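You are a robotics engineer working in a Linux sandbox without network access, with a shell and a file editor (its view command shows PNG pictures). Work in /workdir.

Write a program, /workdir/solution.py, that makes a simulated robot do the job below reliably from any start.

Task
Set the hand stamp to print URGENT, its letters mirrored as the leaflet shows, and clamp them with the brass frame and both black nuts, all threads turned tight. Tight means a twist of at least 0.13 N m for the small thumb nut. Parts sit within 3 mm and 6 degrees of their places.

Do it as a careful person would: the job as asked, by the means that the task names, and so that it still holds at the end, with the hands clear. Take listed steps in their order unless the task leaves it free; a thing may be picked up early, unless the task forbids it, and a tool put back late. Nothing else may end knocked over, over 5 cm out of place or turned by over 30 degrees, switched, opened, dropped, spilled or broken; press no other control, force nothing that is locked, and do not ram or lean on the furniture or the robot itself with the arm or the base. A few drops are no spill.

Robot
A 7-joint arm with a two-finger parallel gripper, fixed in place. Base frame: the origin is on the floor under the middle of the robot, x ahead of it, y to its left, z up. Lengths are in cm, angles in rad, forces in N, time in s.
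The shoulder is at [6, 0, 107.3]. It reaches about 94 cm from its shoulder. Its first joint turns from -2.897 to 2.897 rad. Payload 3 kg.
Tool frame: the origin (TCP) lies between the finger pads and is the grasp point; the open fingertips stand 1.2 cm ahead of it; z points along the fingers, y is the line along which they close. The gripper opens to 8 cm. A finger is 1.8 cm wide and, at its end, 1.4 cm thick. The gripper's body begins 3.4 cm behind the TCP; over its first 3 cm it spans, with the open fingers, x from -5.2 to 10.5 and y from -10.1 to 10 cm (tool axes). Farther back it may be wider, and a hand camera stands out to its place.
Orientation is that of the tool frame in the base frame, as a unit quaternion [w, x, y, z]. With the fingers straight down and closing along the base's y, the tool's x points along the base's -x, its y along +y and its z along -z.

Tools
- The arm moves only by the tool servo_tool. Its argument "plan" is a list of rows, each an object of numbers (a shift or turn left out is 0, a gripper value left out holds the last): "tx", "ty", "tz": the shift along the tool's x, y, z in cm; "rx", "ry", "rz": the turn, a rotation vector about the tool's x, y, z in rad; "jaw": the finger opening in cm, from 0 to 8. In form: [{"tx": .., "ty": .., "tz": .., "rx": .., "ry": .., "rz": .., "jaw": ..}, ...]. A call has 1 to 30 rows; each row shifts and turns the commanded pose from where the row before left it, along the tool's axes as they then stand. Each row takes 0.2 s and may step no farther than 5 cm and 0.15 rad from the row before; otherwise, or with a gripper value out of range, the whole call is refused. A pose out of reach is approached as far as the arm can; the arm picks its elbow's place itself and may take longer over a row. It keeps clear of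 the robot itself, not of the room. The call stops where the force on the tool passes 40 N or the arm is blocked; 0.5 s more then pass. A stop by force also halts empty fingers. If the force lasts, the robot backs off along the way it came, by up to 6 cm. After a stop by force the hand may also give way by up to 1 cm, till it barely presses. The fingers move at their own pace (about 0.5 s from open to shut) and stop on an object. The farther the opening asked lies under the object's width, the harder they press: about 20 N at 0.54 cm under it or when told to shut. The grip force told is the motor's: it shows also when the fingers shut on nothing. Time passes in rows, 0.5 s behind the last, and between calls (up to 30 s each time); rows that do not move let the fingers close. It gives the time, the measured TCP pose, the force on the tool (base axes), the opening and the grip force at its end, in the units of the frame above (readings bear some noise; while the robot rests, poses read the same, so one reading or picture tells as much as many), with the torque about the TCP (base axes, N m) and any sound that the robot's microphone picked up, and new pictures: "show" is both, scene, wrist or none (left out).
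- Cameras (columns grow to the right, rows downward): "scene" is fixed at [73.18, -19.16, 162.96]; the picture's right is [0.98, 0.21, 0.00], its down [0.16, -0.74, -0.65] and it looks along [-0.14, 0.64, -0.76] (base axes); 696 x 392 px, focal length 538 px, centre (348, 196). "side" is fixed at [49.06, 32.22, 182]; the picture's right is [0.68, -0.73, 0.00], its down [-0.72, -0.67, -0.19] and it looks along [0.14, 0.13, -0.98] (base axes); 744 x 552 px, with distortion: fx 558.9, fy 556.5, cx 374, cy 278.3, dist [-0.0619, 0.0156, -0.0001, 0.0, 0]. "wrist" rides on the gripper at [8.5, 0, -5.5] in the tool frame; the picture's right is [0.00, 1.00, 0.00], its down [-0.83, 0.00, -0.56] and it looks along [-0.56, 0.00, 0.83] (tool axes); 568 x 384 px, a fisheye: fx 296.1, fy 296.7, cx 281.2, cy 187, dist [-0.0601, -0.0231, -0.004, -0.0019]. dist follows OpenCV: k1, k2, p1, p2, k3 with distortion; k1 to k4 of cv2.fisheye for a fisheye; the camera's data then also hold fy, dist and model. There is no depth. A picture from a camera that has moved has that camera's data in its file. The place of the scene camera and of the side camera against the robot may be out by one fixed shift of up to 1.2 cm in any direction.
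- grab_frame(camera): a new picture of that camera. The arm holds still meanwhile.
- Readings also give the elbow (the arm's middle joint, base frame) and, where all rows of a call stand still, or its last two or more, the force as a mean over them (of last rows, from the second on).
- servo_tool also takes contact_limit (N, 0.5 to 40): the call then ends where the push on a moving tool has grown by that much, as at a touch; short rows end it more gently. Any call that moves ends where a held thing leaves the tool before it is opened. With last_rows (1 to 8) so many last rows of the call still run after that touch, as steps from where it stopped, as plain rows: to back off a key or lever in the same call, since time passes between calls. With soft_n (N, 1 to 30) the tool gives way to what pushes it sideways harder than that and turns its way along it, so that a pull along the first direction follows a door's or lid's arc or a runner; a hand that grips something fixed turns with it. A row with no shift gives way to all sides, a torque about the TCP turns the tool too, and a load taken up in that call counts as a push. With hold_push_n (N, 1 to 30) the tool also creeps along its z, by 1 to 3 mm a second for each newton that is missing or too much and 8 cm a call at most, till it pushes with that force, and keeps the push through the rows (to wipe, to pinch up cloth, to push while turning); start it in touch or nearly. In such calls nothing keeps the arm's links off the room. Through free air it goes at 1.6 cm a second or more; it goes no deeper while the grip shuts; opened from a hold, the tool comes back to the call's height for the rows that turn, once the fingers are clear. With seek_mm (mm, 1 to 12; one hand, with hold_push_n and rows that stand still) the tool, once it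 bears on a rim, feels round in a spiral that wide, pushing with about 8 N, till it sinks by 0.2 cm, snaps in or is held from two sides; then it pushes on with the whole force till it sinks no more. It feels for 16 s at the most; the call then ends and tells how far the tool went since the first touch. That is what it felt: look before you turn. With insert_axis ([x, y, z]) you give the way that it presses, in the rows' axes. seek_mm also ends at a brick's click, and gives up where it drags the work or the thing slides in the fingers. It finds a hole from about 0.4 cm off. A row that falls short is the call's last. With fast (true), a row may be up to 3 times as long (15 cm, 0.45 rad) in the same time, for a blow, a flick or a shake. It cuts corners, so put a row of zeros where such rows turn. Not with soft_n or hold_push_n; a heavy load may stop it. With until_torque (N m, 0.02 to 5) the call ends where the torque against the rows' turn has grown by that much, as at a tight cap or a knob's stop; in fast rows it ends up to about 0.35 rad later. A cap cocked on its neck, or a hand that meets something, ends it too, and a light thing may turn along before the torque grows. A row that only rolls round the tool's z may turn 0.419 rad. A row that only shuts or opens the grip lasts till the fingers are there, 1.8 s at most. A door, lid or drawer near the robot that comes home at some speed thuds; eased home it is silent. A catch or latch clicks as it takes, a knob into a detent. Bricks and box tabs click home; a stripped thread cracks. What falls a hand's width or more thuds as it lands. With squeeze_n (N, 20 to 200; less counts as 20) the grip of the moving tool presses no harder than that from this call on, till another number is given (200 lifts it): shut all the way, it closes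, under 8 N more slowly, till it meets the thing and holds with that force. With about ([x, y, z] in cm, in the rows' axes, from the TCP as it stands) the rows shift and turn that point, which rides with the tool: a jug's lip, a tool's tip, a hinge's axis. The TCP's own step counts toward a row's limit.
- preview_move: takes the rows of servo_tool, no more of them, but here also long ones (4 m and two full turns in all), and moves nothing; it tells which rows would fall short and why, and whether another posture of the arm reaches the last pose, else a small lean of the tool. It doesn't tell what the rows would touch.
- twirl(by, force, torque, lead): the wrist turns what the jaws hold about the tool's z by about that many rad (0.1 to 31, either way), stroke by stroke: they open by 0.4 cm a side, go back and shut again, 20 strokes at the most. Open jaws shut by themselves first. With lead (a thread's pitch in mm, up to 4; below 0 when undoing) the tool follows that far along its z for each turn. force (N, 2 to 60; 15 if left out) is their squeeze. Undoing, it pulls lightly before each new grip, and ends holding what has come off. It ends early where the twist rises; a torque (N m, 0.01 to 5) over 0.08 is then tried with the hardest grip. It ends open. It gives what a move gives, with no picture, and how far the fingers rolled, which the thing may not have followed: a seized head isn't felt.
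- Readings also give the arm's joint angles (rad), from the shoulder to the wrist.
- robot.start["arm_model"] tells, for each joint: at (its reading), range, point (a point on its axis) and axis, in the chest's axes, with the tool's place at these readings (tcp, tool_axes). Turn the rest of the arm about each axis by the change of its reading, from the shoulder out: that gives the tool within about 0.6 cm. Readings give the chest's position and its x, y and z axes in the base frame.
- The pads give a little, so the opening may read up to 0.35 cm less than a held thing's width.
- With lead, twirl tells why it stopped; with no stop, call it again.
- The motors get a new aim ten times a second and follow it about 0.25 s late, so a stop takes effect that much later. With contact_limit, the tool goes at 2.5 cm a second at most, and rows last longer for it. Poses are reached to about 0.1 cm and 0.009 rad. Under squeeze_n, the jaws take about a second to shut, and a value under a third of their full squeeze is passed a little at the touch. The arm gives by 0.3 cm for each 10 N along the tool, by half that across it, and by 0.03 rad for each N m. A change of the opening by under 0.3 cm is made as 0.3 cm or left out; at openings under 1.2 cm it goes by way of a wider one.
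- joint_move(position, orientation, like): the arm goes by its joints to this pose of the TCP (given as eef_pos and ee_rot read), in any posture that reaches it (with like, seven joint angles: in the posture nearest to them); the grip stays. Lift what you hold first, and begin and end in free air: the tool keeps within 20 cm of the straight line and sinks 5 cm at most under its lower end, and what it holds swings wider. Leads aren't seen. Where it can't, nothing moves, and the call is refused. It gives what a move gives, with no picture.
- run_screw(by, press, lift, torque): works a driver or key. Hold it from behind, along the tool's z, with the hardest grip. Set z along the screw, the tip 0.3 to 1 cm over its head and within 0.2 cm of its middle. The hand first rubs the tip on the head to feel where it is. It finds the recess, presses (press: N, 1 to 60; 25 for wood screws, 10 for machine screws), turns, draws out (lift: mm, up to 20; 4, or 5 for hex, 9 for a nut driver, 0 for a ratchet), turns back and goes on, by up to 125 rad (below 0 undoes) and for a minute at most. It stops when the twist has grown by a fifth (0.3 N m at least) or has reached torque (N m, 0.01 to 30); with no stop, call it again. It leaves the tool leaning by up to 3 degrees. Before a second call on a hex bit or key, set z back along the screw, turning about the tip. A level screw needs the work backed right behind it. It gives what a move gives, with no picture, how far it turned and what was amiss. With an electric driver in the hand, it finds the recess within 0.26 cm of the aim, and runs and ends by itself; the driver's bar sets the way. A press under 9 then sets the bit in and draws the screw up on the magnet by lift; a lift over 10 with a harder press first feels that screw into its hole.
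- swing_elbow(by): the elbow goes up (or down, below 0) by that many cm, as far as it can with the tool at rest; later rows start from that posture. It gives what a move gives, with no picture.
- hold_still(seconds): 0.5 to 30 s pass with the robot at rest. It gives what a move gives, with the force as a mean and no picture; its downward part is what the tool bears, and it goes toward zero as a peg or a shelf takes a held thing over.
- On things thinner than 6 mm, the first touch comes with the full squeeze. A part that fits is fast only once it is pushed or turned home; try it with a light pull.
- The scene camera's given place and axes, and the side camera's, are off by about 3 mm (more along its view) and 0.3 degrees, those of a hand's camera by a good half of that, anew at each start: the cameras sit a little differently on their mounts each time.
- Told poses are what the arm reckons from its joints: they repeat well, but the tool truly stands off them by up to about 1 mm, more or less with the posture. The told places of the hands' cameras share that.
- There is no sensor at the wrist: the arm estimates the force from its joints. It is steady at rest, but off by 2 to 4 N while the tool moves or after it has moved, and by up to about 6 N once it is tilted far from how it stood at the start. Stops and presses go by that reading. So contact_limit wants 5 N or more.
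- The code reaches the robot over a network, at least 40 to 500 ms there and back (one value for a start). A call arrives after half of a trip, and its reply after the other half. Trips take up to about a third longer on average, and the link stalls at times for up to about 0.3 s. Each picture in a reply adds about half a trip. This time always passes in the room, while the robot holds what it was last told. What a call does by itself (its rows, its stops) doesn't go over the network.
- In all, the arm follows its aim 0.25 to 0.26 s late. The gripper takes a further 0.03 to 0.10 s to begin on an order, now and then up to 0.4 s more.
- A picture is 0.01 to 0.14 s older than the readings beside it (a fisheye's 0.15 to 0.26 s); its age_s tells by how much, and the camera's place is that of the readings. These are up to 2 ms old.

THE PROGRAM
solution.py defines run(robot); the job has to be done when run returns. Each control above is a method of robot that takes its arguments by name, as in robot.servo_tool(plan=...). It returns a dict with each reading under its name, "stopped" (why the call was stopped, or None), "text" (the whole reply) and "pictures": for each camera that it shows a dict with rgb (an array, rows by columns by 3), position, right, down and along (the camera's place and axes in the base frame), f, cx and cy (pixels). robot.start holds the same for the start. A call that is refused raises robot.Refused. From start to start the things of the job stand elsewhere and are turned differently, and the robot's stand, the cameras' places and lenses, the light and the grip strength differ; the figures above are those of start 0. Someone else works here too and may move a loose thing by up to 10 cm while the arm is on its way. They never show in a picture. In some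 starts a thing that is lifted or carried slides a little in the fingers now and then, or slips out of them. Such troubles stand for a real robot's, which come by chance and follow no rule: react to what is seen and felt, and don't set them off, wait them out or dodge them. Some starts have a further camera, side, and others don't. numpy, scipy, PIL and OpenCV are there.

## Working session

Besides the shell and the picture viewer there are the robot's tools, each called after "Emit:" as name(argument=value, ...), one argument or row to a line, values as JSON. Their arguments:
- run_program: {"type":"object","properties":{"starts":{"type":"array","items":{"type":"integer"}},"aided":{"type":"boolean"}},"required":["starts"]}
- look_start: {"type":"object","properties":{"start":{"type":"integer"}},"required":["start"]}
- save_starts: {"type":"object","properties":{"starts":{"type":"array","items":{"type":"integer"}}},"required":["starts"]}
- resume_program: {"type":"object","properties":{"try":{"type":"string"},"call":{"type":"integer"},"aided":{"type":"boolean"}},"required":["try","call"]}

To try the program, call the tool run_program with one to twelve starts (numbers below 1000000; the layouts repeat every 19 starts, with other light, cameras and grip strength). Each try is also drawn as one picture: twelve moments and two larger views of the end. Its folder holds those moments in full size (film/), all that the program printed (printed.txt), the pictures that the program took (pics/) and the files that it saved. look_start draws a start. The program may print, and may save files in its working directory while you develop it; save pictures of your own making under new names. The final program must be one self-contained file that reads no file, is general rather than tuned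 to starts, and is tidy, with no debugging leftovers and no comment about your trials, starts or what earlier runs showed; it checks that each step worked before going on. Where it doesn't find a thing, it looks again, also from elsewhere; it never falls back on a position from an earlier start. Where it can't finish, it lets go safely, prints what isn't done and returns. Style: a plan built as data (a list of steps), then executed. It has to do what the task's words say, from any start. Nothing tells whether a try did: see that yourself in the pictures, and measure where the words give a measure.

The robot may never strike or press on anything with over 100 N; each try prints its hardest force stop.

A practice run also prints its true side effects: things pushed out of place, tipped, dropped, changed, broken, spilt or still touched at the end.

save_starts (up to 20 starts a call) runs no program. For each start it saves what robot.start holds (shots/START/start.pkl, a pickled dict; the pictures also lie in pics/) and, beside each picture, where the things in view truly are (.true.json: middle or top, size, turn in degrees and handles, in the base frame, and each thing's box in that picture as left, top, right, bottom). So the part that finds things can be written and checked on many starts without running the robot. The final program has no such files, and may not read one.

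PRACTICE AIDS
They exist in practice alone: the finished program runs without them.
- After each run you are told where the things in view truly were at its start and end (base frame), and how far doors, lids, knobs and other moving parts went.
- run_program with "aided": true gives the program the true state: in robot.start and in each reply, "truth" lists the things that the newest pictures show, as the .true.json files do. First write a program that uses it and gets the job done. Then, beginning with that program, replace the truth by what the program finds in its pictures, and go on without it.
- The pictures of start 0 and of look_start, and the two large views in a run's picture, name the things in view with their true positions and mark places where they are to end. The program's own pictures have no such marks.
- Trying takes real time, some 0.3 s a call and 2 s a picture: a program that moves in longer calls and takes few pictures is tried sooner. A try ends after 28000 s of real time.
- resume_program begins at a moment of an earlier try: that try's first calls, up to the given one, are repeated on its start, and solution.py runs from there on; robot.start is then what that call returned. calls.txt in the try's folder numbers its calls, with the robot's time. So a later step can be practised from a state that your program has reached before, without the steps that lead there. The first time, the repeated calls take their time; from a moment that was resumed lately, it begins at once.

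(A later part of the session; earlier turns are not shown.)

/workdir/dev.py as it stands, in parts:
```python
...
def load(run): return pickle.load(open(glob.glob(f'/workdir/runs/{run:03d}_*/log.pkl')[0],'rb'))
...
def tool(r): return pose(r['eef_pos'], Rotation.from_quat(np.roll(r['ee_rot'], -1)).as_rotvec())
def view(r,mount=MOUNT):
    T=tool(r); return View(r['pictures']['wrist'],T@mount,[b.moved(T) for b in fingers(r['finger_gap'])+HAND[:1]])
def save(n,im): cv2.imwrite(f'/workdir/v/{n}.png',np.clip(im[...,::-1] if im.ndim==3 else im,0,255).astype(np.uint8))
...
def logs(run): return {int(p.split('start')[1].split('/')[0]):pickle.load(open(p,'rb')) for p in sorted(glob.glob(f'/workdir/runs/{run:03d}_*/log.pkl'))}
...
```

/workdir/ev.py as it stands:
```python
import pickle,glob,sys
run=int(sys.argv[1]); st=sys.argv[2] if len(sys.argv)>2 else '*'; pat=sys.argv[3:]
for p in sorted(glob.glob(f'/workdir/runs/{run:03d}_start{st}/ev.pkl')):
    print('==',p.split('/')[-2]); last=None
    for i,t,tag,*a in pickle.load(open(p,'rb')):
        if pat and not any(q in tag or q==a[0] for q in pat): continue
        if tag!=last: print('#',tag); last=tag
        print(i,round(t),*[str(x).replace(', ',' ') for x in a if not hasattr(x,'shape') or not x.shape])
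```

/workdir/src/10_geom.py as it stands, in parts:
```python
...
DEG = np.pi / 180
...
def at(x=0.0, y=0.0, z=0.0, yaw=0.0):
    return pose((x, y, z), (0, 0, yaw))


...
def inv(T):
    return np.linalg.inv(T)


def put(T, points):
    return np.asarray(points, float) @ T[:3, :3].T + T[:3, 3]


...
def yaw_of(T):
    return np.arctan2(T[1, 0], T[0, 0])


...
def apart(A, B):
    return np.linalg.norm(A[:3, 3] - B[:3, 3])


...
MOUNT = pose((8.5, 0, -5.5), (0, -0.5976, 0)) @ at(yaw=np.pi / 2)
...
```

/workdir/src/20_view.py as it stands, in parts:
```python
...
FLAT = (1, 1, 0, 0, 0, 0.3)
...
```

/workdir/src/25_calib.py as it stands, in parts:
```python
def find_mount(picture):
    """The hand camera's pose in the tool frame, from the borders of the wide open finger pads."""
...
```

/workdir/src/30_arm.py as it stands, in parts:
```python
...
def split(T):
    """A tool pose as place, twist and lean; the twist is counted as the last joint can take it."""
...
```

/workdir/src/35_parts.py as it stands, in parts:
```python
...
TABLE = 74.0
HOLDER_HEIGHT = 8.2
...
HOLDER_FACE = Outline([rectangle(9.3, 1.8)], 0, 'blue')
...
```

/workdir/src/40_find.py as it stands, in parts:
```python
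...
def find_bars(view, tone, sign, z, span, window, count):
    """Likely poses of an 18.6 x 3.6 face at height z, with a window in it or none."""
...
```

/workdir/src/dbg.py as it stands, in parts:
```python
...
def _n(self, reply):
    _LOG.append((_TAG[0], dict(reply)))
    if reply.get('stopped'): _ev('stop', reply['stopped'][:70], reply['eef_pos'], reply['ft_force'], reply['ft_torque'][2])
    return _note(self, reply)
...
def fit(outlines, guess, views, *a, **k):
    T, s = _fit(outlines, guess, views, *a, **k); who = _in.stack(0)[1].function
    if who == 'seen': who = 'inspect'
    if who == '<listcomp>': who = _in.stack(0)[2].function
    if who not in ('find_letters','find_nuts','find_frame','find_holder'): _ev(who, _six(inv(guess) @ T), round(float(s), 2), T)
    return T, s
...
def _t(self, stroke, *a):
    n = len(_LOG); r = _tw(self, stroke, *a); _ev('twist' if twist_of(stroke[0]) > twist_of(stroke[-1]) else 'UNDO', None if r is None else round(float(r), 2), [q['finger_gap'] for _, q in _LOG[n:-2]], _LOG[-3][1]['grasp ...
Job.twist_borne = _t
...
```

```bash
cd /workdir && cat > /tmp/n2.py <<'EOF'
from dev import *
import sys
run,s,a,b=map(int,sys.argv[1:5])
L=logs(run)[s]
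H=None
for i in range(0,min(b,len(L))):
    t,r=L[i]; T=tool(r); v=split(T)
    for th in r.get('truth',[]) if r.get('pictures') else []:
        if 'holder' in th['name'] and 'centre' in th: H=at(*th['centre'][:2],82.2,th['yaw']*DEG)
    if i<a: continue
    tr=''
    if r.get('pictures'):
        tr=[(th['name'].split()[1][:5],put(inv(H),th['centre']).round(2).tolist(),round(th['yaw']-yaw_of(H)/DEG),th.get('tilt')) for th in r.get('truth',[]) if 'centre' in th and any(k in th['name'] for k in('letter','nut','brass')) and th['centre'][2]>80]
    print(i,round(r['time_s']),np.round(put(inv(H),T[:3,3]),2).tolist(),round((v[3]-yaw_of(H))/DEG),r['finger_gap'],r['grasp_force'],r['ft_force'],'STOP' if r.get('stopped') else '',tr)
EOF
python3 -c "import sys; sys.argv=['x',69,226,76,145]; exec(open('/tmp/n2.py').read())" | cut -c1-300
```

```text
76 149 [-3.86, -0.24, 3.36] 269 1.8 37.1 [2.6, 1.3, -2.0]  
77 150 [-3.86, -0.24, 3.35] 269 1.8 37.2 [2.6, 1.3, -1.9]  
78 152 [-3.87, -0.23, 3.27] 269 2.71 0.1 [2.4, 0.9, -1.2]  
79 153 [-3.91, -0.21, 5.89] 269 2.71 0.1 [2.0, 1.4, -0.3]  
80 154 [-3.91, -0.21, 5.89] 269 2.71 0.0 [2.0, 1.3, -0.3]  [('u', [-0.07, -0.07, 0.4], 0, 0), ('r', [-1.84, 0.0, 0.4], -1, 0), ('g', [-3.96, 0.0, 0.4], 0, 0)]
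81 162 [8.73, -10.13, -1.87] 101 2.99 0.1 [0.8, -0.8, 0.7]  
82 164 [9.2, -10.18, -2.48] 95 2.99 0.0 [0.7, 0.7, -0.1]  
83 164 [9.21, -10.17, -2.47] 95 2.99 0.0 [0.8, 0.7, -0.1]  [('u', [-0.07, -0.07, 0.4], 0, 0), ('r', [-1.84, 0.0, 0.4], -1, 0), ('g', [-3.96, 0.0, 0.4], 0, 0)]
84 167 [9.16, -10.25, -5.72] 96 2.99 0.1 [1.8, -1.0, -0.7]  
85 168 [9.17, -10.26, -5.72] 96 1.72 36.8 [1.8, -1.0, -0.7]  
86 169 [9.17, -10.26, -5.72] 96 1.72 36.7 [1.8, -1.0, -0.7]  [('u', [-0.07, -0.07, 0.4], 0, 0), ('r', [-1.84, 0.0, 0.4], -1, 0), ('g', [-3.96, 0.0, 0.4], 0, 0)]
87 171 [9.14, -10.23, -3.69] 96 1.72 37.1 [4.3, -0.6, -0.6]  
88 174 [-1.45, -17.08, -2.45] 90 1.72 36.6 [1.8, -0.1, 0.6]  
89 175 [-1.44, -17.08, -2.45] 90 1.72 37.4 [1.9, -0.2, 0.6]  [('u', [-0.07, -0.07, 0.4], 0, 0), ('r', [-1.84, 0.0, 0.4], -1, 0), ('g', [-3.96, 0.0, 0.4], 0, 0)]
90 176 [-1.44, -17.01, -4.98] 90 1.72 37.2 [1.4, -0.5, -0.8]  
91 178 [-1.44, -16.99, -5.66] 90 1.72 36.7 [1.4, -0.7, -0.3]  
92 179 [-1.44, -16.99, -5.65] 90 2.62 0.1 [1.7, -0.9, -0.2]  
93 181 [-1.5, -17.01, -3.1] 90 2.62 0.0 [1.2, 0.1, -0.4]  
94 185 [-1.44, -17.06, -2.02] 0 2.62 0.1 [1.9, -0.5, -0.6]  
95 186 [-1.44, -17.06, -2.04] 0 2.62 0.0 [1.9, -0.5, -0.7]  [('u', [-0.07, -0.07, 0.4], 0, 0), ('r', [-1.84, 0.0, 0.4], -1, 0), ('g', [-3.96, 0.0, 0.4], 0, 0)]
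96 188 [-1.41, -16.96, -5.24] 0 2.62 0.1 [1.4, -1.2, 0.3]  
97 190 [-1.39, -16.96, -5.22] -1 1.41 36.8 [1.9, -1.5, 0.2]  
98 191 [-1.39, -16.96, -5.22] -1 1.41 37.3 [1.8, -1.4, 0.2]  [('u', [-0.07, -0.07, 0.4], 0, 0), ('r', [-1.84, 0.0, 0.4], -1, 0), ('g', [-3.96, 0.0, 0.4], 0, 0)]
99 193 [-1.35, -16.95, -3.27] -1 1.41 36.6 [1.7, 1.3, -0.2]  
100 200 [-4.31, -17.0, -2.16] 175 1.41 36.6 [2.0, -0.1, -1.5]  
101 206 [-5.85, -0.12, 5.4] 270 1.41 36.7 [1.9, -0.7, -2.1]  
102 207 [-5.81, -0.12, 5.43] 270 1.41 37.1 [1.9, -0.8, -2.0]  [('u', [-0.07, -0.07, 0.4], 0, 0), ('r', [-1.84, 0.0, 0.4], -1, 0), ('g', [-3.96, 0.0, 0.4], 0, 0), ('e', [-5.87, -0.07, 3.7], 0, 0)]
103 209 [-5.99, -0.11, 3.25] 270 1.41 37.0 [4.2, 1.8, -0.6]  
104 211 [-5.42, -0.07, 3.28] 270 1.41 36.9 [3.0, 0.4, -1.6]  
105 212 [-5.71, -0.16, 3.35] 270 1.41 37.1 [3.1, 0.5, -1.2]  
106 213 [-5.74, -0.03, 3.28] 270 1.41 37.3 [1.7, 0.1, -0.8]  
107 214 [-5.69, -0.14, 3.24] 270 1.41 36.8 [1.1, 0.7, -1.1]  
108 215 [-5.71, -0.04, 3.32] 270 1.41 36.5 [1.7, 0.9, -1.0]  
109 216 [-5.76, -0.03, 3.22] 270 1.41 36.8 [2.4, 1.7, -1.4]  
110 218 [-5.76, -0.03, 3.23] 270 2.31 0.1 [2.3, 1.8, -1.3]  
111 219 [-5.78, -0.04, 5.85] 270 2.31 0.1 [1.3, 0.0, -0.1]  
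112 220 [-5.74, -0.04, 5.83] 270 2.31 0.1 [1.3, 0.1, -0.7]  [('u', [-0.07, -0.07, 0.4], 0, 0), ('r', [-1.84, 0.0, 0.4], -1, 0), ('g', [-3.82, 0.0, 0.4], 0, 0), ('e', [-5.8, -0.0, 1.2], 0, 0)]
113 222 [-5.71, -6.17, 6.18] 270 8.01 0.1 [1.7, 1.7, 0.4]  
114 223 [-5.72, -6.16, 6.18] 270 8.01 0.0 [2.0, 1.7, 0.2]  [('u', [-0.07, -0.07, 0.4], 0, 0), ('r', [-1.84, 0.0, 0.4], -1, 0), ('g', [-3.82, 0.0, 0.4], 0, 0), ('e', [-5.8, -0.0, 1.2], 0, 0)]
115 224 [-5.73, -6.17, 9.31] 270 8.01 0.1 [2.9, 1.1, -0.2]  
116 230 [-5.83, -0.08, 5.84] 224 4.0 0.2 [1.8, 0.5, -1.1]  
117 231 [-5.85, -0.08, 5.82] 224 4.0 0.0 [1.5, 0.8, -1.4]  [('u', [-0.07, -0.07, 0.4], 0, 0), ('r', [-1.84, 0.0, 0.4], -1, 0), ('g', [-3.82, 0.0, 0.4], 0, 0), ('e', [-5.8, -0.0, 1.2], 0, 0)]
118 233 [-5.91, -0.03, 2.54] 224 4.0 0.1 [1.0, 0.5, -1.3]  
119 235 [-5.95, -0.04, 2.69] 223 2.2 37.2 [0.5, 1.9, 3.3]  
120 236 [-5.89, -0.09, 4.58] 223 2.2 37.1 [2.8, 1.2, -0.5]  
121 240 [-13.9, -15.06, -2.24] 180 2.2 36.7 [1.7, -0.1, -0.7]  
122 241 [-13.9, -15.06, -2.23] 180 2.2 37.0 [1.7, -0.1, -0.6]  [('u', [-0.07, 0.07, 0.4], 1, 0), ('r', [-1.84, 0.0, 0.4], 0, 0), ('g', [-3.82, 0.0, 0.4], 0, 0)]
123 242 [-13.9, -14.96, -4.6] 180 2.2 37.2 [0.1, 0.6, -1.0]  
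124 244 [-13.87, -15.0, -5.25] 180 2.2 37.2 [0.2, 0.3, 0.1]  
125 246 [-13.87, -15.0, -5.24] 180 3.1 0.0 [0.2, 0.3, 0.2]  
126 247 [-13.9, -14.99, -2.6] 180 3.1 0.1 [0.9, -1.3, -0.7]  
127 251 [-13.6, -15.07, -2.02] 270 2.71 0.1 [3.4, -0.6, -1.8]  
128 252 [-13.6, -15.06, -2.02] 270 2.71 0.1 [3.5, -0.4, -1.9]  [('u', [-0.07, 0.07, 0.4], 1, 0), ('r', [-1.84, 0.0, 0.4], 0, 0), ('g', [-3.82, 0.0, 0.4], 0, 0)]
129 255 [-13.89, -15.18, -5.27] 227 2.71 0.2 [0.8, 0.7, -1.2]  
130 256 [-13.89, -15.18, -5.26] 227 1.41 36.9 [0.8, 0.8, -1.0]  
131 257 [-13.89, -15.18, -5.26] 227 1.41 36.9 [0.8, 0.7, -1.0]  [('u', [-0.07, 0.07, 0.4], 1, 0), ('r', [-1.84, 0.0, 0.4], 0, 0), ('g', [-3.82, 0.0, 0.4], 0, 0)]
132 259 [-13.89, -15.19, -3.2] 227 1.41 37.3 [1.3, -0.4, -2.2]  
133 264 [-6.08, -0.06, 5.34] 270 1.41 36.7 [2.0, -0.4, -2.3]  
134 264 [-6.05, -0.06, 5.38] 270 1.41 36.5 [2.1, -0.2, -2.0]  [('u', [-0.07, 0.07, 0.4], 1, 0), ('r', [-1.84, 0.0, 0.4], 0, 0), ('g', [-3.82, 0.0, 0.4], 0, 0), ('e', [-6.15, -0.07, 3.7], -1, 0)]
135 266 [-6.09, 0.04, 3.27] 270 1.41 36.9 [1.5, 0.6, -0.8]  
136 268 [-5.43, 0.07, 3.26] 270 1.41 37.3 [1.8, -0.1, -1.4]  
137 269 [-5.71, 0.0, 3.28] 270 1.41 37.0 [1.6, -0.1, -1.6]  
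138 271 [-5.73, -0.02, 3.13] 270 1.41 36.8 [2.0, 0.0, -1.6]  
139 272 [-5.73, -0.02, 3.14] 270 2.31 0.1 [2.1, 0.0, -1.5]  
140 274 [-5.79, 0.05, 5.77] 270 2.31 0.0 [1.8, 0.1, -0.1]  
141 274 [-5.78, 0.06, 5.77] 270 2.31 0.1 [1.9, 0.1, -0.1]  [('u', [-0.07, 0.07, 0.4], 1, 0), ('r', [-1.84, 0.0, 0.4], 0, 0), ('g', [-3.75, 0.07, 0.4], -1, 0), ('e', [-5.8, -0.0, 1.2], -1, 0)]
142 276 [-5.69, -6.07, 6.17] 270 8.01 0.0 [1.4, 0.1, -2.1]  
143 277 [-5.69, -6.06, 6.16] 270 8.01 0.0 [1.6, 0.1, -2.0]  [('u', [-0.07, 0.07, 0.4], 1, 0), ('r', [-1.84, 0.0, 0.4], 0, 0), ('g', [-3.75, 0.07, 0.4], -1, 0), ('e', [-5.8, -0.0, 1.2], -1, 0)]
144 279 [-5.71, -6.15, 9.29] 270 8.01 0.1 [2.3, -0.9, -0.8]  
```

```bash
cd /workdir && cat pic.py; ls runs/069_start226/pics | head -70 | tr '\n' ' '; python3 -c "
from dev import *
L=logs(69)[226]
for i in (80,112,114,141,173,175):
    print(i,[(t['name'],t['centre'],t['yaw'],t.get('size')) for t in L[i][1]['truth'] if 'centre' in t and ('holder' in t['name'] or 'letter' in t['name'] and t['centre'][2]>80)])
"
```

```text
from dev import *
run,s=int(sys.argv[1]),int(sys.argv[2]); L=logs(run)[s]; ims=[]
for i in map(int,sys.argv[4:]):
    r=L[i][1]; im=r['pictures']['wrist']['rgb'].copy(); cv2.putText(im,str(i),(4,16),0,0.6,(255,255,0),2); ims.append(im)
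    print(i,r['eef_pos'],[(th['name'],th['centre'],th.get('yaw'),th.get('tilt')) for th in r.get('truth',[]) if any(k in th['name'] for k in sys.argv[3].split(',')) and 'centre' in th])
save('a',cv2.resize(tile(ims,2),None,fx=1.3,fy=1.3,interpolation=cv2.INTER_CUBIC))
000_scene.json 000_scene.png 000_side.json 000_side.png 000_wrist.json 000_wrist.png 002_wrist.json 002_wrist.png 007_wrist.json 007_wrist.png 010_wrist.json 010_wrist.png 014_wrist.json 014_wrist.png 018_wrist.json 018_wrist.png 021_wrist.json 021_wrist.png 025_wrist.json 025_wrist.png 029_wrist.json 029_wrist.png 034_wrist.json 034_wrist.png 045_wrist.json 045_wrist.png 049_wrist.json 049_wrist.png 054_wrist.json 054_wrist.png 064_wrist.json 064_wrist.png 067_wrist.json 067_wrist.png 071_wrist.json 071_wrist.png 076_wrist.json 076_wrist.png 088_wrist.json 088_wrist.png 093_wrist.json 093_wrist.png 097_wrist.json 097_wrist.png 103_wrist.json 103_wrist.png 115_wrist.json 115_wrist.png 120_wrist.json 120_wrist.png 123_wrist.json 123_wrist.png 128_wrist.json 128_wrist.png 136_wrist.json 136_wrist.png 139_wrist.json 139_wrist.png 146_wrist.json 146_wrist.png 157_wrist.json 157_wrist.png 160_wrist.json 160_wrist.png 165_wrist.json 165_wrist.png 171_wrist.json 171_wrist.png 179_wrist.json 179_wrist.png 80 [('letter u block', [76.3, 50.2, 82.6], -45.0, [1.8, 2.4, 2.4]), ('letter r block', [75.1, 51.5, 82.6], -46.0, [1.7, 2.4, 2.4]), ('letter g block', [73.6, 53.0, 82.6], -45.0, [1.9, 2.4, 2.4]), ('stamp holder', [76.4, 50.2, 79.5], -45.0, [18.6, 3.6, 7.8])]
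112 [('letter u block', [76.3, 50.2, 82.6], -45.0, [1.8, 2.4, 2.4]), ('letter r block', [75.1, 51.5, 82.6], -46.0, [1.7, 2.4, 2.4]), ('letter g block', [73.7, 52.9, 82.6], -45.0, [1.9, 2.4, 2.4]), ('letter e block', [72.3, 54.3, 83.4], -45.0, [1.5, 2.4, 2.4]), ('stamp holder', [76.4, 50.2, 79.5], -45.0, [18.6, 3.6, 7.8])]
114 [('letter u block', [76.3, 50.2, 82.6], -45.0, [1.8, 2.4, 2.4]), ('letter r block', [75.1, 51.5, 82.6], -46.0, [1.7, 2.4, 2.4]), ('letter g block', [73.7, 52.9, 82.6], -45.0, [1.9, 2.4, 2.4]), ('letter e block', [72.3, 54.3, 83.4], -45.0, [1.5, 2.4, 2.4]), ('stamp holder', [76.4, 50.2, 79.5], -45.0, [18.6, 3.6, 7.8])]
141 [('letter u block', [76.4, 50.3, 82.6], -44.0, [1.8, 2.4, 2.4]), ('letter r block', [75.1, 51.5, 82.6], -45.0, [1.7, 2.4, 2.4]), ('letter g block', [73.8, 52.9, 82.6], -46.0, [1.9, 2.4, 2.4]), ('letter e block', [72.3, 54.3, 83.4], -46.0, [1.5, 2.4, 2.4]), ('stamp holder', [76.4, 50.2, 79.5], -45.0, [18.6, 3.6, 7.8])]
173 [('letter u block', [80.4, 46.0, 83.1], -6.0, [1.8, 2.4, 2.4]), ('letter r block', [78.5, 48.2, 82.6], -44.0, [1.7, 2.4, 2.4]), ('letter g block', [77.2, 49.5, 82.6], -44.0, [1.9, 2.4, 2.4]), ('letter e block', [72.4, 54.2, 83.4], -45.0, [1.5, 2.4, 2.4]), ('stamp holder', [76.4, 50.2, 79.5], -45.0, [18.6, 3.6, 7.8])]
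175 [('letter u block', [80.4, 46.0, 83.1], -6.0, [1.8, 2.4, 2.4]), ('letter r block', [78.5, 48.2, 82.6], -44.0, [1.7, 2.4, 2.4]), ('letter g block', [77.2, 49.5, 82.6], -44.0, [1.9, 2.4, 2.4]), ('letter e block', [72.4, 54.2, 83.4], -45.0, [1.5, 2.4, 2.4]), ('stamp holder', [76.4, 50.2, 79.5], -45.0, [18.6, 3.6, 7.8])]
```

```bash
cd /workdir && python3 ev.py 69 226 | sed -n '1,/letter U/p' | cut -c1-200; python3 -c "
from dev import *
L=logs(69)[226]
print([i for i,(t,r) in enumerate(L[:40]) if r.get('pictures')])"; python3 pic.py 69 226 holder 2 4 34 42; sed -n 1,60p src/40_find.py
```

```text
== 069_start226
# find the stamp
5 13 refit_holder [0.02 -0.17 0.0 0.0 0.0 0.47] 0.68
# set the letter U
[0, 2, 5, 7, 9, 11, 13, 15, 18, 21, 28, 31, 34]
2 [65.18, 18.55, 104.03] [('stamp holder', [76.4, 50.2, 79.5], -45.0, 0)]


# ---------------------------------------------------------------- finding things

STENCIL_YAWS = np.arange(0, 360, 6) * DEG
GLYPH_HEIGHT = 2.35


def patches(mask, least):
    """The pixels (x, y) of each connected patch of a mask."""
    labels, _ = ndimage.label(mask, np.ones((3, 3)))
    for k, (rows, cols) in enumerate(ndimage.find_objects(labels), 1):
        y, x = np.nonzero(labels[rows, cols] == k)
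        if len(x) >= least:
            yield np.c_[x + cols.start, y + rows.start]


def spots(view, mask, z, radii, reach):
    """The middles of the mask's patches that have one of these radii on the level plane at z."""
    for pixels in patches(mask, 12):
        middle, radius = cv2.minEnclosingCircle(np.float32(view.on_plane(pixels, z)[:, :2]))
        point = np.array([*middle, z])
        ray = view.place - point
        near = np.linalg.norm(ray) < min(reach, 2 * ray[2])
        if near and radii[0] < radius < radii[1] and view.sees(grid(pose(point), 0.8, 0.8, 0.8)).all():
            yield point


def find_bars(view, tone, sign, z, span, window, count):
    """Likely poses of an 18.6 x 3.6 face at height z, with a window in it or none."""
    step = 0.3
    points = grid(at(*view.on_plane(view.centre - (0, 60), z)), span, span, step)
    image, seen = sign * view.sample(tone, view.project(points)), view.sees(points)
    image[~seen] = np.median(image[seen])
    yaws, scores = np.arange(0, 180, 4) * DEG, []
    for yaw in yaws:
        x, y, _ = np.abs(np.moveaxis(grid(at(yaw=-yaw), 11, 11, step), 2, 0))
        face = (x < 9.3) & (y < 1.8) & ~(window & (x < 5.3) & (y < 0.9))
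        round_it = (x < 10.5) & (y < 2.8) & ~face
        scores.append(cv2.filter2D(image, -1, face / face.sum() - round_it / round_it.sum()))
    best, which = np.max(scores, 0), np.argmax(scores, 0)
    for _ in range(count):
        cell = np.unravel_index(np.argmax(best), best.shape)
        yield at(*points[cell], yaws[which[cell]])
        best[np.linalg.norm(points - points[cell], axis=-1) < 6] = -np.inf


def find_holder(view):
    """The holder's pose, or None."""
    guesses = find_bars(view, 'wood', -1, TABLE + HOLDER_HEIGHT, 50, False, 4)
    fits = [fit([HOLDER_FACE], T, [view], FLAT, (8, 5, 3, 2)) for T in guesses]
    T, share = max(fits, key=lambda f: f[1])
    if share < 0.5:
        return None
    return T if T[:3, 1] @ (T[:3, 3] - SHOULDER) > 0 else T @ at(yaw=np.pi)


def find_frame(view, floor=TABLE):
    """The brass frame's pose, if it lies at a height or a little above; it may be cut off by the picture's edge."""
    for T in find_bars(view, 'brass', 1, floor + 1.5, 30, True, 2):Traceback (most recent call last):
  File "/workdir/pic.py", line 4, in <module>
    r=L[i][1]; im=r['pictures']['wrist']['rgb'].copy(); cv2.putText(im,str(i),(4,16),0,0.6,(255,255,0),2); ims.append(im)
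                  ~~~~~~~~~~~~~^^^^^^^^^
KeyError: 'wrist'
```

```bash
cd /workdir && python3 pic.py 69 226 holder 2 5 34 42
```

```text
2 [65.18, 18.55, 104.03] [('stamp holder', [76.4, 50.2, 79.5], -45.0, 0)]
5 [67.51, 47.53, 94.14] [('stamp holder', [76.4, 50.2, 79.5], -45.0, 0)]
34 [75.85, 50.41, 87.6] [('stamp holder', [76.4, 50.2, 79.5], -45.0, 0)]
42 [76.1, 50.2, 88.03] [('stamp holder', [76.4, 50.2, 79.5], -45.0, 0)]
```

View /workdir/v/a.png

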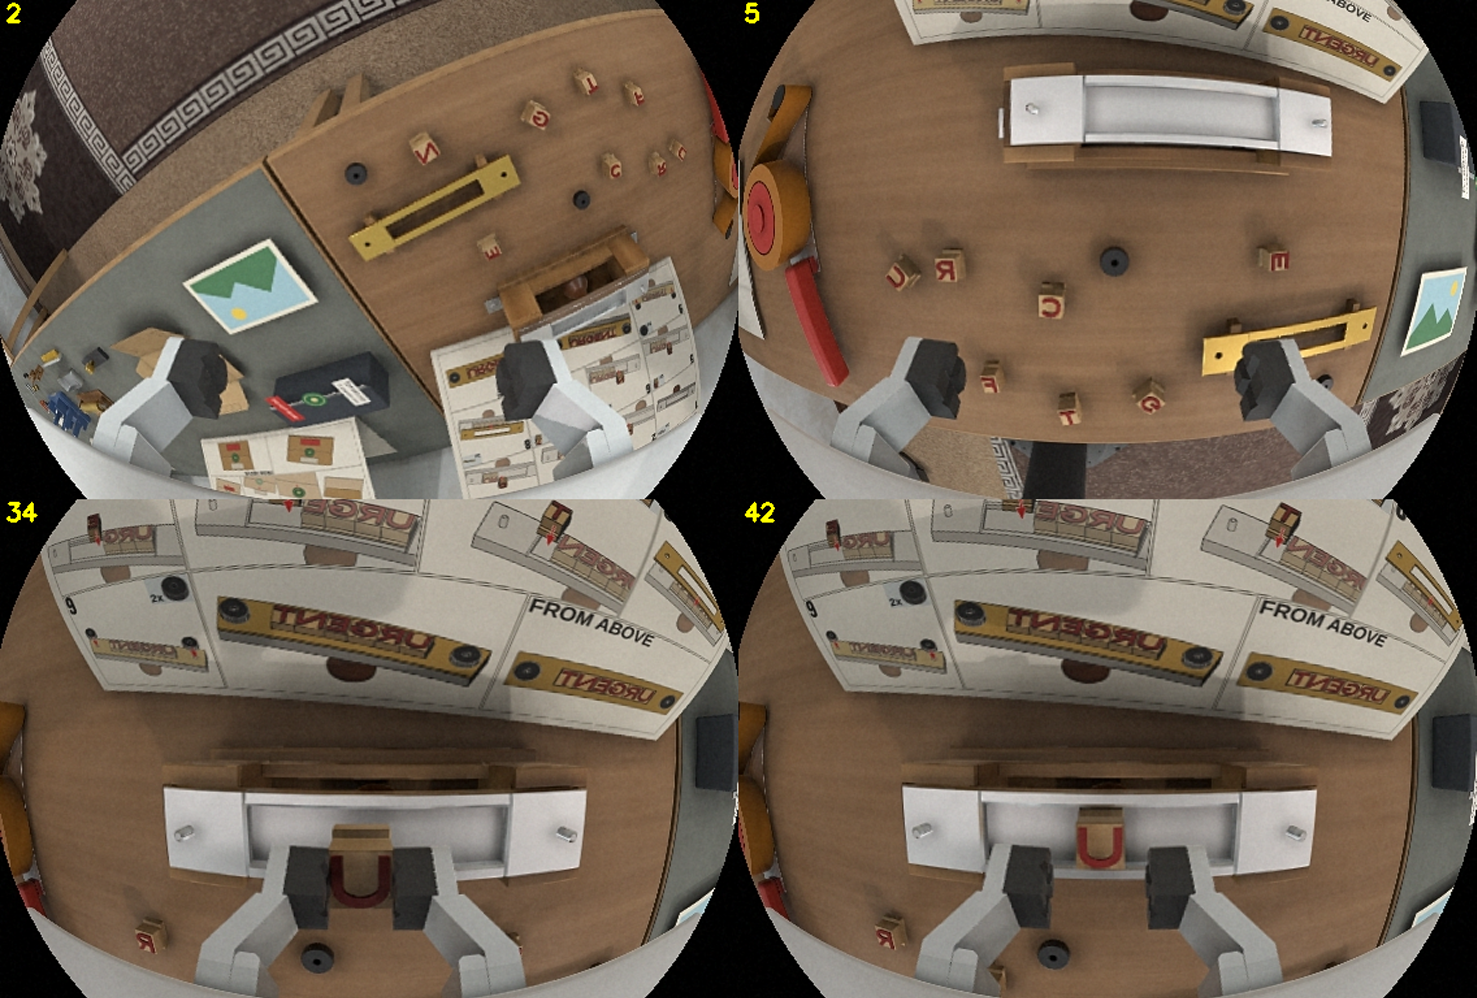

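```bash
cd /workdir && cat src/20_view.py | sed -n 1,200p; cat dev.py
```

```text
# ---------------------------------------------------------------- pictures

TONES = {
    'grey': lambda r, g, b: (r + g + b) / 3,
    'blue': lambda r, g, b: b,
    'red': lambda r, g, b: 200 * (r - g) / (r + g + 10),
    'brass': lambda r, g, b: 400 * (g - 0.6 * r - 0.4 * b) / (r + g + 10),
    'pale': lambda r, g, b: 200 * (3 * g - 2.2 * r - 0.8 * b) / (r + g + 10),
    'wood': lambda r, g, b: 200 * (r - b) / (r + b + 40),
    'warm': lambda r, g, b: 2 * r - b,
}


class View:
    """A picture of the hand's fisheye camera, with what hides the scene from it."""

    def __init__(self, picture, eye, blockers=()):
        self.rgb = picture['rgb'].astype(np.float32)
        self.focal = np.array([picture['f'], picture['fy']])
        self.centre = np.array([picture['cx'], picture['cy']])
        self.lens = np.r_[picture['dist'][::-1], 1]
        self.eye = eye
        self.place = eye[:3, 3]
        self.blockers = list(blockers)
        self.tones = {}

    def behind(self, boxes):
        """The same picture with more things in the way."""
        view = copy.copy(self)
        view.blockers = self.blockers + list(boxes)
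        return view

    def tone(self, name):
        if name not in self.tones:
            self.tones[name] = TONES[name](*np.moveaxis(self.rgb, 2, 0))
        return self.tones[name]

    def over_table(self, name):
        """A tone, counted from the level that it has on the table's wood."""
        wood = self.tone('wood')[::4, ::4]
        low, high = np.percentile(wood, (65, 85))
        return self.tone(name) - np.median(self.tone(name)[::4, ::4][(wood >= low) & (wood <= high)])

    def project(self, points):
        q = (points - self.place) @ self.eye[:3, :3]
        r = np.hypot(q[..., 0], q[..., 1]) + 1e-9
        angle = np.minimum(np.arctan2(r, q[..., 2]), 1.3)
        return self.centre + self.focal * q[..., :2] * (angle * np.polyval(self.lens, angle ** 2) / r)[..., None]

    def on_plane(self, pixels, z):
        """Where the pixels' rays meet the level plane at height z."""
        q = (np.asarray(pixels, float) - self.centre) / self.focal
        r = np.linalg.norm(q, axis=-1, keepdims=True) + 1e-9
        angle = r
        for _ in range(8):
            angle = r / np.polyval(self.lens, np.minimum(angle, 1.3) ** 2)
        rays = np.concatenate([q / r * np.sin(angle), np.cos(angle)], -1) @ self.eye[:3, :3].T
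        return self.place + rays * (z - self.place[2]) / np.minimum(rays[..., 2:], -0.05)

    def sees(self, points, margin=4):
        uv = self.project(points)
        seen = (uv > margin).all(-1) & (uv < np.array(self.rgb.shape[1::-1]) - margin).all(-1)
        seen &= np.linalg.norm(uv - self.centre, axis=-1) < 280 - margin
        for box in self.blockers:
            seen &= ~box.hides(self.place, points)
        return seen

    def sample(self, tone, uv):
        return ndimage.map_coordinates(self.tone(tone), [uv[..., 1], uv[..., 0]], order=1, mode='nearest')


def grid(T, half_x, half_y, step):
    """Points on the xy plane of a pose; rows run along its y."""
    x, y = (np.arange(-round(h / step), round(h / step) + 1) * step for h in (half_x, half_y))
    x, y = np.meshgrid(x, y)
    return put(T, np.stack([x, y, 0 * x], -1))


class Outline:
    """Edges of a flat face that stands out in one tone, anticlockwise round it.

    With a wall, the face is the top of a prism that shows in the same tone all over."""

    def __init__(self, loops, z, tone, sign=1, wall=0.0, step=0.25, trim=0.15):
        self.loops = [np.array(loop, float) for loop in loops]
        self.z, self.tone, self.sign, self.wall = z, tone, sign, wall
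        points, along = [], []
        for loop in self.loops:
            for a, b in zip(loop, np.roll(loop, -1, 0)):
                length = np.linalg.norm(b - a)
                count = int(max(length - 2 * trim, 0) / step) + 1
                for s in length / 2 + (np.arange(count) - (count - 1) / 2) * step:
                    points.append([*(a + (b - a) * s / length), z])
                    along.append([*(b - a) / length, 0])
        self.points, self.along = np.array(points), np.array(along)
        self.out = np.cross(self.along, [0, 0, 1])
        self.mask = np.zeros((400, 400), np.uint8)
        cv2.fillPoly(self.mask, [np.int32(np.round(loop * 100 + 200)) for loop in self.loops], 1)

    def covers(self, points, eye):
        """Whether the prism is seen from the eye (own frame) in line with these points."""
        covered = np.zeros(points.shape[:-1], bool)
        for z in np.linspace(self.z - self.wall, self.z, 4):
            q = eye[:2] + (points - eye)[..., :2] * (z - eye[2]) / (points[..., 2:] - eye[2])
            q = np.clip(np.round(q * 100 + 200), 0, 399).astype(int)
            covered |= self.mask[q[..., 1], q[..., 0]] > 0
        return covered

    def visible(self, eye):
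        """The points of the silhouette, seen from the eye (own frame), and which of them count."""
        points = self.points.copy()
        if not self.wall:
            return points, np.full(len(points), eye[2] > self.z)
        points[((eye - points) * self.out).sum(1) > 0, 2] -= self.wall
        clear = ~self.covers(points + 0.03 * self.out, eye) & ~self.covers(points + 0.1 * self.out, eye)
        return points, clear & (eye[2] > self.z)


def rectangle(x, y):
    return [(-x, -y), (x, -y), (x, y), (-x, y)]


def circle(radius, x=0.0, count=16):
    """The polygon whose sides touch the circle."""
    a = np.arange(count) * 2 * np.pi / count
    return np.c_[np.cos(a), np.sin(a)] * radius / np.cos(np.pi / count) + (x, 0)


def find_edges(view, tone, sign, points, along, out, reach):
    """For each model point, the steepest fall of the tone across its edge, within reach pixels."""
    uv = view.project(points)
    tangent = view.project(points + 0.01 * along) - uv
    normal = tangent[:, ::-1] * [1, -1] / (np.linalg.norm(tangent, axis=1, keepdims=True) + 1e-12)
    normal *= np.sign(((view.project(points + 0.01 * out) - uv) * normal).sum(1, keepdims=True))
    s = np.arange(-reach - 2, reach + 2.01, 0.25)
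    slope = 4 * ndimage.gaussian_filter1d(view.sample(tone, uv[:, None] + s[:, None] * normal[:, None]), 3, order=1)
    slope = -sign * slope if sign else np.abs(slope)
    k = np.argmax((slope * (1 - 0.4 * (s / reach) ** 2))[:, 8:-8], 1) + 8
    i = np.arange(len(k))
    for _ in range(2):
        k = np.clip(k + np.argmax([slope[i, k - 1], slope[i, k] + 1e-6, slope[i, k + 1]], 0) - 1, 7, len(s) - 8)
    a, b, c = slope[i, k - 1], slope[i, k], slope[i, k + 1]
    offset = s[k] + 0.25 * np.clip((a - c) / (2 * (a - 2 * b + c) - 1e-9), -1, 1)
    return uv + offset[:, None] * normal, normal, np.where((b >= a) & (b >= c), b, 0)


def solve(residuals, spread, start=None, rounds=4):
    """Robust least squares on pixel residuals, with each unknown held near 0 by its spread."""
    spread = np.asarray(spread, float)
    free = np.flatnonzero(spread)
    x = np.zeros(len(spread)) if start is None else start.copy()
    r = residuals(x)
    J = np.array([(residuals(x + 1e-4 * np.eye(len(x))[k]) - r) / 1e-4 for k in free]).T
    for _ in range(rounds):
        weight = 1 / (1 + (r / max(0.3, 1.5 * np.median(np.abs(r)))) ** 2)
        prior = 1 / spread[free] ** 2
        step = np.linalg.solve((J.T * weight) @ J + np.diag(prior), -(J.T * weight) @ r - prior * x[free])
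        x[free] += step
        r = r + J @ step
    return x, r


FLAT = (1, 1, 0, 0, 0, 0.3)
FREE = (1, 1, 0.5, 0.2, 0.2, 0.3)


def fit(outlines, guess, views, spread=FLAT, reaches=(5, 3, 2, 2), floor=4):
    """Moves a model from its guessed pose onto the edges in the views.

    The spread tells how far each of its own six axes may give. Returns the pose and the share of
    the visible edge points that agree with it."""
    x, share = np.zeros(7), 0.0
    T = guess
    for reach in reaches:
        found, expected = [], 0
        for view, line in itertools.product(views, outlines):
            points, ok = line.visible(put(inv(T), view.place))
            ok = ok & view.sees(put(T, points))
            if not ok.any():
                continue
            expected += ok.sum()
            uv, normal, strength = find_edges(view, line.tone, line.sign, put(T, points[ok]),
                                              line.along[ok] @ T[:3, :3].T, line.out[ok] @ T[:3, :3].T, reach)
            good = strength > floor
            found.append((view, points[ok][good], uv[good], normal[good]))
        if sum(len(f[1]) for f in found) < 10:
            return T, 0.0

        def residuals(x):
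            moved = guess @ pose(x[:3], x[3:6])
            return np.concatenate([((v.project(put(moved, p)) - uv) * n).sum(1) for v, p, uv, n in found]) + x[6]

        x, r = solve(residuals, (*spread, 0.3), x)
        T = guess @ pose(x[:3], x[3:6])
        share = (np.abs(r) < 0.8).sum() / expected
    return T, share
import pickle,glob,sys
exec(''.join(open(f).read() for f in sorted(glob.glob('/workdir/src/[0-9]*.py'))))
np.set_printoptions(precision=3,suppress=True,linewidth=170,sign=' ',floatmode='fixed')
def load(run): return pickle.load(open(glob.glob(f'/workdir/runs/{run:03d}_*/log.pkl')[0],'rb'))
def start(s): return pickle.load(open(f'/workdir/shots/{s}/start.pkl','rb'))
def tool(r): return pose(r['eef_pos'], Rotation.from_quat(np.roll(r['ee_rot'], -1)).as_rotvec())
def view(r,mount=MOUNT):
    T=tool(r); return View(r['pictures']['wrist'],T@mount,[b.moved(T) for b in fingers(r['finger_gap'])+HAND[:1]])
def save(n,im): cv2.imwrite(f'/workdir/v/{n}.png',np.clip(im[...,::-1] if im.ndim==3 else im,0,255).astype(np.uint8))
def ortho(v,T,hx,hy,st):
    uv=v.project(grid(T,hx,hy,st))[::-1].astype(np.float32); return cv2.remap(v.rgb,uv[...,0],uv[...,1],cv2.INTER_CUBIC)
def six(T): return np.r_[T[:3,3],turn_of(T)/DEG]
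def tile(ims,cols):
    ims=list(ims)
    while len(ims)%cols: ims.append(ims[0]*0)
    return np.vstack([np.hstack(ims[i:i+cols]) for i in range(0,len(ims),cols)])
def logs(run): return {int(p.split('start')[1].split('/')[0]):pickle.load(open(p,'rb')) for p in sorted(glob.glob(f'/workdir/runs/{run:03d}_*/log.pkl'))}
def truth(L):
    o={}
    for t,r in L:
        for th in r.get('truth',[]):
            if 'yaw' in th and 'centre' in th: o[th['name']+(str(round(th['centre'][0]))if 'nut' in th['name'] else '')]=at(*th['centre'],th['yaw']*DEG)
    return o
```

```bash
cd /workdir && cat > /tmp/h1.py <<'EOF'
from dev import *
import os
from multiprocessing import Pool
def one(p):
    L=pickle.load(open(p,'rb'))
    P=[(i,r) for i,(t,r) in enumerate(L) if t=='find the stamp' and r.get('pictures') and 'wrist' in r['pictures']]
    if len(P)<2: return None
    H=None
    for t,r in L:
        for th in r.get('truth',[]):
            if 'stamp holder' in th['name'] and 'centre' in th and H is None: H=at(*th['centre'][:2],82.2,th['yaw']*DEG)
    m=find_mount(L[0][1]['pictures']['wrist']); m=MOUNT if m is None else m
    out=[]
    for i,r in P[-2:]:
        v=view(r,m)
        guesses = find_bars(v, 'wood', -1, TABLE + HOLDER_HEIGHT, 50, False, 4)
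        fits = [fit([HOLDER_FACE], T, [v], FLAT, (8, 5, 3, 2)) for T in guesses]
        T, share = max(fits, key=lambda f: f[1])
        out.append((round(float(share),2), None if H is None else round(float(apart(T,H)),2)))
    return p.split('/')[-2],len(P),out
ps=[p for p in sorted(glob.glob('/workdir/runs/0[4-6]*/log.pkl'))]
print(len(ps))
for p in ps:
    r=one(p)
    if r: print(*r)
EOF
nproc; time python3 -c "exec(open('/tmp/h1.py').read())" > /tmp/h1.txt; wc -l /tmp/h1.txt; python3 - <<'EOF'
import re
R=[l for l in open('/tmp/h1.txt') if '[' in l]
import ast
D=[(l.split()[0],ast.literal_eval(l[l.index('['):])) for l in R]
print(len(D))
print('overview worst',sorted([(d[0],n) for n,d in D])[:12])
print('overview off',[(d[0],n) for n,d in D if (d[0][1] or 0)>0.6])
print('close worst',sorted([(d[1],n) for n,d in D])[:12])
print('close off',[(d[1],n) for n,d in D if (d[1][1] or 0)>0.3])
EOF
```

```text
2
26 /tmp/h1.txt
25
overview worst [((0.71, 0.35), '049_start48'), ((0.73, 0.13), '040_start86'), ((0.8, 0.35), '056_start105'), ((0.82, 0.01), '061_start131'), ((0.83, 0.11), '056_start108'), ((0.85, 0.27), '056_start112'), ((0.88, 0.03), '056_start104'), ((0.89, 0.18), '061_start124'), ((0.9, 0.19), '056_start96'), ((0.92, 0.06), '040_start93'), ((0.92, 0.06), '049_start93'), ((0.92, 0.13), '040_start77')]
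overview off []
close worst [((0.92, 0.12), '056_start108'), ((0.98, 0.07), '061_start124'), ((0.99, 0.06), '061_start121'), ((0.99, 0.07), '061_start127'), ((0.99, 0.07), '063_start11'), ((1.0, 0.01), '040_start71'), ((1.0, 0.02), '040_start77'), ((1.0, 0.02), '049_start48'), ((1.0, 0.03), '056_start112'), ((1.0, 0.03), '056_start96'), ((1.0, 0.04), '040_start90'), ((1.0, 0.04), '049_start93')]
close off []Traceback (most recent call last):
  File "<string>", line 1, in <module>
    exec(open('/tmp/h1.py').read())
    ~~~~^^^^^^^^^^^^^^^^^^^^^^^^^^^
  File "<string>", line 24, in <module>
  File "<string>", line 12, in one
KeyError: 'wrist'

real	0m18.576s
user	0m16.409s
sys	0m1.435s
```

```bash
cd /workdir && python3 -c "
from dev import *
L=logs(69)[223]
for i,(t,r) in enumerate(L[:138]):
    if i>95 : 
        v=split(tool(r)); print(i,t[-12:],np.round(v[:3],1).tolist(),np.round(v[3:]/DEG).tolist(),r['joint angles'])
"; python3 - <<'EOF'
import pickle,glob
n=0;k=0
for p in sorted(glob.glob('/workdir/runs/0[56]*/log.pkl')):
    L=pickle.load(open(p,'rb'))
    if L[0][1]['time_s']>1: continue
    n+=1
    f=[(i,t) for i,(t,r) in enumerate(L) if abs(r['joint angles'][4])>1.6 and r['joint angles'][5]<0.2]
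    if f:
        k+=1
        steps=[]
        for i,t in f:
            if t not in steps: steps.append(t)
        print(p.split('/')[-2],len(f),len(L),[s[-14:] for s in steps], max(abs(r['joint angles'][4]) for t,r in L))
print(n,k)
EOF
```

```text
96 the letter N [56.9, 61.0, 76.9] [194.0, 0.0, 20.0] [0.679, 1.127, 0.319, 1.192, -0.791, 0.679, -2.019]
97 the letter N [56.9, 61.0, 77.0] [194.0, 0.0, 20.0] [0.679, 1.127, 0.319, 1.192, -0.791, 0.679, -2.019]
98 the letter N [56.9, 61.0, 77.0] [194.0, 0.0, 20.0] [0.679, 1.127, 0.319, 1.192, -0.791, 0.679, -2.019]
99 the letter N [56.9, 61.0, 79.0] [194.0, 0.0, 20.0] [0.67, 1.086, 0.332, 1.22, -0.784, 0.696, -2.026]
100 the letter N [67.0, 45.3, 87.5] [225.0, 0.0, 20.0] [0.094, 0.887, 0.648, 1.559, -0.747, 0.574, -2.875]
101 the letter N [67.0, 45.3, 87.5] [225.0, 0.0, 20.0] [0.093, 0.887, 0.648, 1.559, -0.745, 0.574, -2.875]
102 the letter N [67.1, 45.4, 85.5] [225.0, -0.0, 19.0] [0.106, 0.927, 0.632, 1.536, -0.757, 0.564, -2.883]
103 the letter N [67.5, 44.9, 85.5] [225.0, -0.0, 19.0] [0.098, 0.929, 0.635, 1.532, -0.754, 0.565, -2.896]
104 the letter N [67.3, 45.1, 85.5] [225.0, -0.0, 19.0] [0.101, 0.929, 0.634, 1.534, -0.756, 0.565, -2.89]
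105 the letter N [67.3, 45.1, 85.5] [225.0, 0.0, 19.0] [0.106, 0.929, 0.634, 1.525, -0.754, 0.583, -2.892]
106 the letter N [67.2, 45.1, 85.5] [225.0, 0.0, 19.0] [0.11, 0.923, 0.625, 1.534, -0.761, 0.569, -2.875]
107 the letter N [67.2, 45.0, 85.5] [225.0, -0.0, 19.0] [0.103, 0.927, 0.634, 1.534, -0.754, 0.574, -2.889]
108 the letter N [67.2, 45.0, 85.5] [225.0, -0.0, 19.0] [0.103, 0.927, 0.634, 1.534, -0.754, 0.574, -2.889]
109 the letter N [67.2, 45.0, 85.5] [225.0, -0.0, 19.0] [0.103, 0.927, 0.634, 1.534, -0.754, 0.574, -2.889]
110 the letter N [67.2, 45.0, 88.0] [225.0, -0.0, 19.0] [0.084, 0.887, 0.663, 1.545, -0.73, 0.607, -2.902]
111 the letter N [67.2, 45.0, 88.0] [225.0, -0.0, 19.0] [0.084, 0.887, 0.663, 1.545, -0.73, 0.607, -2.902]
112 the letter T [46.4, 46.0, 79.7] [99.0, 0.0, -0.0] [0.534, 0.644, 0.314, 1.953, -0.335, 0.597, -0.667]
113 the letter T [46.4, 46.0, 79.7] [99.0, 0.0, -0.0] [0.534, 0.644, 0.314, 1.953, -0.335, 0.597, -0.667]
114 the letter T [46.4, 46.0, 76.5] [100.0, 0.0, 0.0] [0.553, 0.716, 0.288, 1.929, -0.365, 0.552, -0.656]
115 the letter T [46.4, 46.0, 76.5] [100.0, 0.0, 0.0] [0.553, 0.716, 0.288, 1.929, -0.365, 0.552, -0.656]
116 the letter T [46.4, 46.0, 76.5] [100.0, 0.0, 0.0] [0.553, 0.716, 0.288, 1.929, -0.365, 0.552, -0.656]
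117 the letter T [46.4, 46.0, 78.6] [100.0, 0.0, 0.0] [0.539, 0.67, 0.307, 1.944, -0.349, 0.581, -0.667]
118 the letter T [65.6, 46.9, 87.2] [135.0, -0.0, 0.0] [0.398, 0.944, 0.41, 1.204, -0.38, 1.065, -1.522]
119 the letter T [65.6, 46.8, 87.1] [135.0, -0.0, 0.0] [0.398, 0.944, 0.41, 1.204, -0.38, 1.065, -1.522]
120 the letter T [65.7, 46.8, 85.0] [135.0, -0.0, -0.0] [0.396, 0.977, 0.405, 1.206, -0.382, 1.03, -1.517]
121 the letter T [66.1, 46.3, 85.0] [135.0, -0.0, -0.0] [0.389, 0.977, 0.403, 1.203, -0.38, 1.031, -1.525]
122 the letter T [66.0, 46.4, 85.0] [135.0, -0.0, -0.0] [0.391, 0.977, 0.403, 1.201, -0.38, 1.031, -1.524]
123 the letter T [66.1, 46.4, 85.0] [135.0, 0.0, -0.0] [0.393, 0.984, 0.405, 1.187, -0.379, 1.049, -1.536]
124 the letter T [66.1, 46.4, 85.0] [135.0, -0.0, -0.0] [0.394, 0.981, 0.401, 1.194, -0.382, 1.04, -1.525]
125 the letter T [66.1, 46.4, 83.9] [135.0, 0.0, -0.0] [0.398, 0.998, 0.396, 1.19, -0.387, 1.026, -1.524]
126 the letter T [66.1, 46.4, 83.9] [135.0, 0.0, -0.0] [0.398, 0.998, 0.396, 1.19, -0.387, 1.026, -1.524]
127 the letter T [66.1, 46.4, 86.5] [135.0, -0.0, -0.0] [0.393, 0.958, 0.407, 1.194, -0.377, 1.063, -1.527]
128 the letter T [66.1, 46.4, 86.5] [135.0, 0.0, -0.0] [0.393, 0.96, 0.407, 1.194, -0.377, 1.063, -1.527]
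129  brass frame [62.3, 32.2, 79.7] [221.0, 1.0, 35.0] [0.11, 0.794, 0.265, 1.768, -2.115, -0.077, -1.484]
130  brass frame [62.3, 32.2, 79.7] [221.0, 1.0, 35.0] [0.11, 0.792, 0.265, 1.768, -2.115, -0.077, -1.484]
131  brass frame [62.3, 32.4, 76.6] [221.0, 0.0, 35.0] [0.042, 0.885, 0.351, 1.728, -2.201, -0.023, -1.463]
132  brass frame [62.3, 32.3, 76.7] [221.0, -0.0, 35.0] [0.052, 0.881, 0.335, 1.726, -2.18, -0.035, -1.464]
133  brass frame [62.3, 32.3, 76.7] [221.0, -0.0, 35.0] [0.052, 0.881, 0.335, 1.726, -2.18, -0.035, -1.464]
134  brass frame [62.3, 32.3, 78.7] [221.0, -0.0, 35.0] [0.096, 0.824, 0.279, 1.749, -2.121, -0.079, -1.48]
135  brass frame [60.6, 44.7, 86.0] [225.0, -0.0, 34.0] [0.96, 0.915, -0.592, 1.41, -1.984, -0.539, -0.99]
136  brass frame [60.6, 44.7, 86.0] [225.0, -0.0, 34.0] [0.962, 0.913, -0.593, 1.41, -1.984, -0.541, -0.988]
137  brass frame [63.3, 47.5, 85.9] [225.0, -0.0, 34.0] [0.703, 1.059, -0.119, 0.932, -2.833, -0.578, -0.321]
056_start112 12 357 ['t the letter E', 't the letter T'] 2.162
061_start116 10 379 ['n the left nut'] 2.328
061_start118 7 429 ['he brass frame', 'n the left nut'] 1.693
061_start121 1 368 ['he brass frame'] 2.061
061_start124 6 548 [' the right nut'] 2.845
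061_start131 6 563 ['t the letter T'] 2.124
063_start11 12 58 ['drag'] 2.777
065_start211 10 371 ['n the left nut'] 2.311
065_start213 4 426 ['he brass frame'] 1.799
065_start215 6 365 ['he brass frame'] 2.471
065_start220 6 387 ['n the left nut'] 2.541
069_start223 24 153 ['he brass frame'] 2.833
069_start225 6 371 ['he brass frame'] 2.573
069_start230 10 429 ['n the left nut'] 2.33
069_start232 6 421 ['he brass frame'] 1.944
069_start238 6 539 [' the right nut'] 2.84
39 16
```

```bash
cd /workdir && python3 -c "
from dev import *
L=logs(69)[223]
print(L[137][1]['text'][-400:])
print(L[0][1]['arm_model'])
print(L[0][1]['ee_rot'],L[0][1]['joint angles'])
"; grep -n "joint_move\|29[0-9]\.[0-9] s" runs/069_start223/calls.txt; python3 ev.py 69 223 | grep unwind; grep -l unwind runs/0*/solution.py | wc -l; for r in runs/0[4-6]*; do [ -f $r/calls.txt ] && grep -H joint_move $r/calls.txt; done | head -20
```

```text
9
joint angles: [0.703, 1.059, -0.119, 0.932, -2.833, -0.578, -0.321]
elbow: [30.71, 19.7, 115.6]
out of reach, approached as far as the arm can: row 4 (row 4: joint 5, 6 at its end (1 is at the shoulder); short by 1.1 cm and 0.0 rad)
joints allow a turn about the tool's z of: [2.443, -3.316]
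chest position: [0.0, 0.01, 107.31]
chest axes: [[1.0, -0.0001, 0.0], [0.0001, 1.0, 0.0], [0.0, 0.0, 1.0]]
{'at': [0.74281, -0.41801, 0.01309, 2.31588, 0.00698, 1.24302, 0.75311], 'range': [[-2.86234, 2.86234], [-1.72788, 1.72788], [-2.86234, 2.86234], [0.10472, 3.03687], [-2.86234, 2.86234], [-0.57596, 3.12414], [-3.64774, 2.07694]], 'point': [[6.0, 0.0, 0.0], [6.0, 0.0, 0.0], [-3.45, -8.67, 28.88], [2.03, -3.5, 32.23], [30.47, 23.22, 27.7], [30.47, 23.22, 27.7], [36.89, 29.25, 17.01]], 'axis': [[0.0, 0.0, 1.0], [-0.6763, 0.7366, 0.0], [-0.299, -0.2745, 0.9139], [-0.6851, 0.7284, -0.0053], [0.691, 0.6476, -0.3213], [-0.6835, 0.7299, 0.0012], [-0.0003, 0.0014, -1.0]], 'slides': [False, False, False, False, False, False, False], 'tcp': [36.89, 29.26, 7.01], 'tool_axes': [[-1.0, 0.0005, 0.0003], [0.0005, 1.0, 0.0014], [-0.0003, 0.0014, -1.0]]}
[0.0, 0.0, 1.0, 0.001] [0.744, -0.417, 0.014, 2.316, 0.007, 1.243, 0.752]
164:164 291.0 s servo_tool
165:165 292.6 s servo_tool
166:166 293.8 s servo_tool
167:167 294.0 s preview_move
168:168 295.2 s servo_tool
169:169 296.7 s servo_tool
170:170 297.8 s servo_tool
171:171 298.1 s preview_move
172:172 299.2 s servo_tool
98
runs/063_start11/calls.txt:159 181.2 s joint_move
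```

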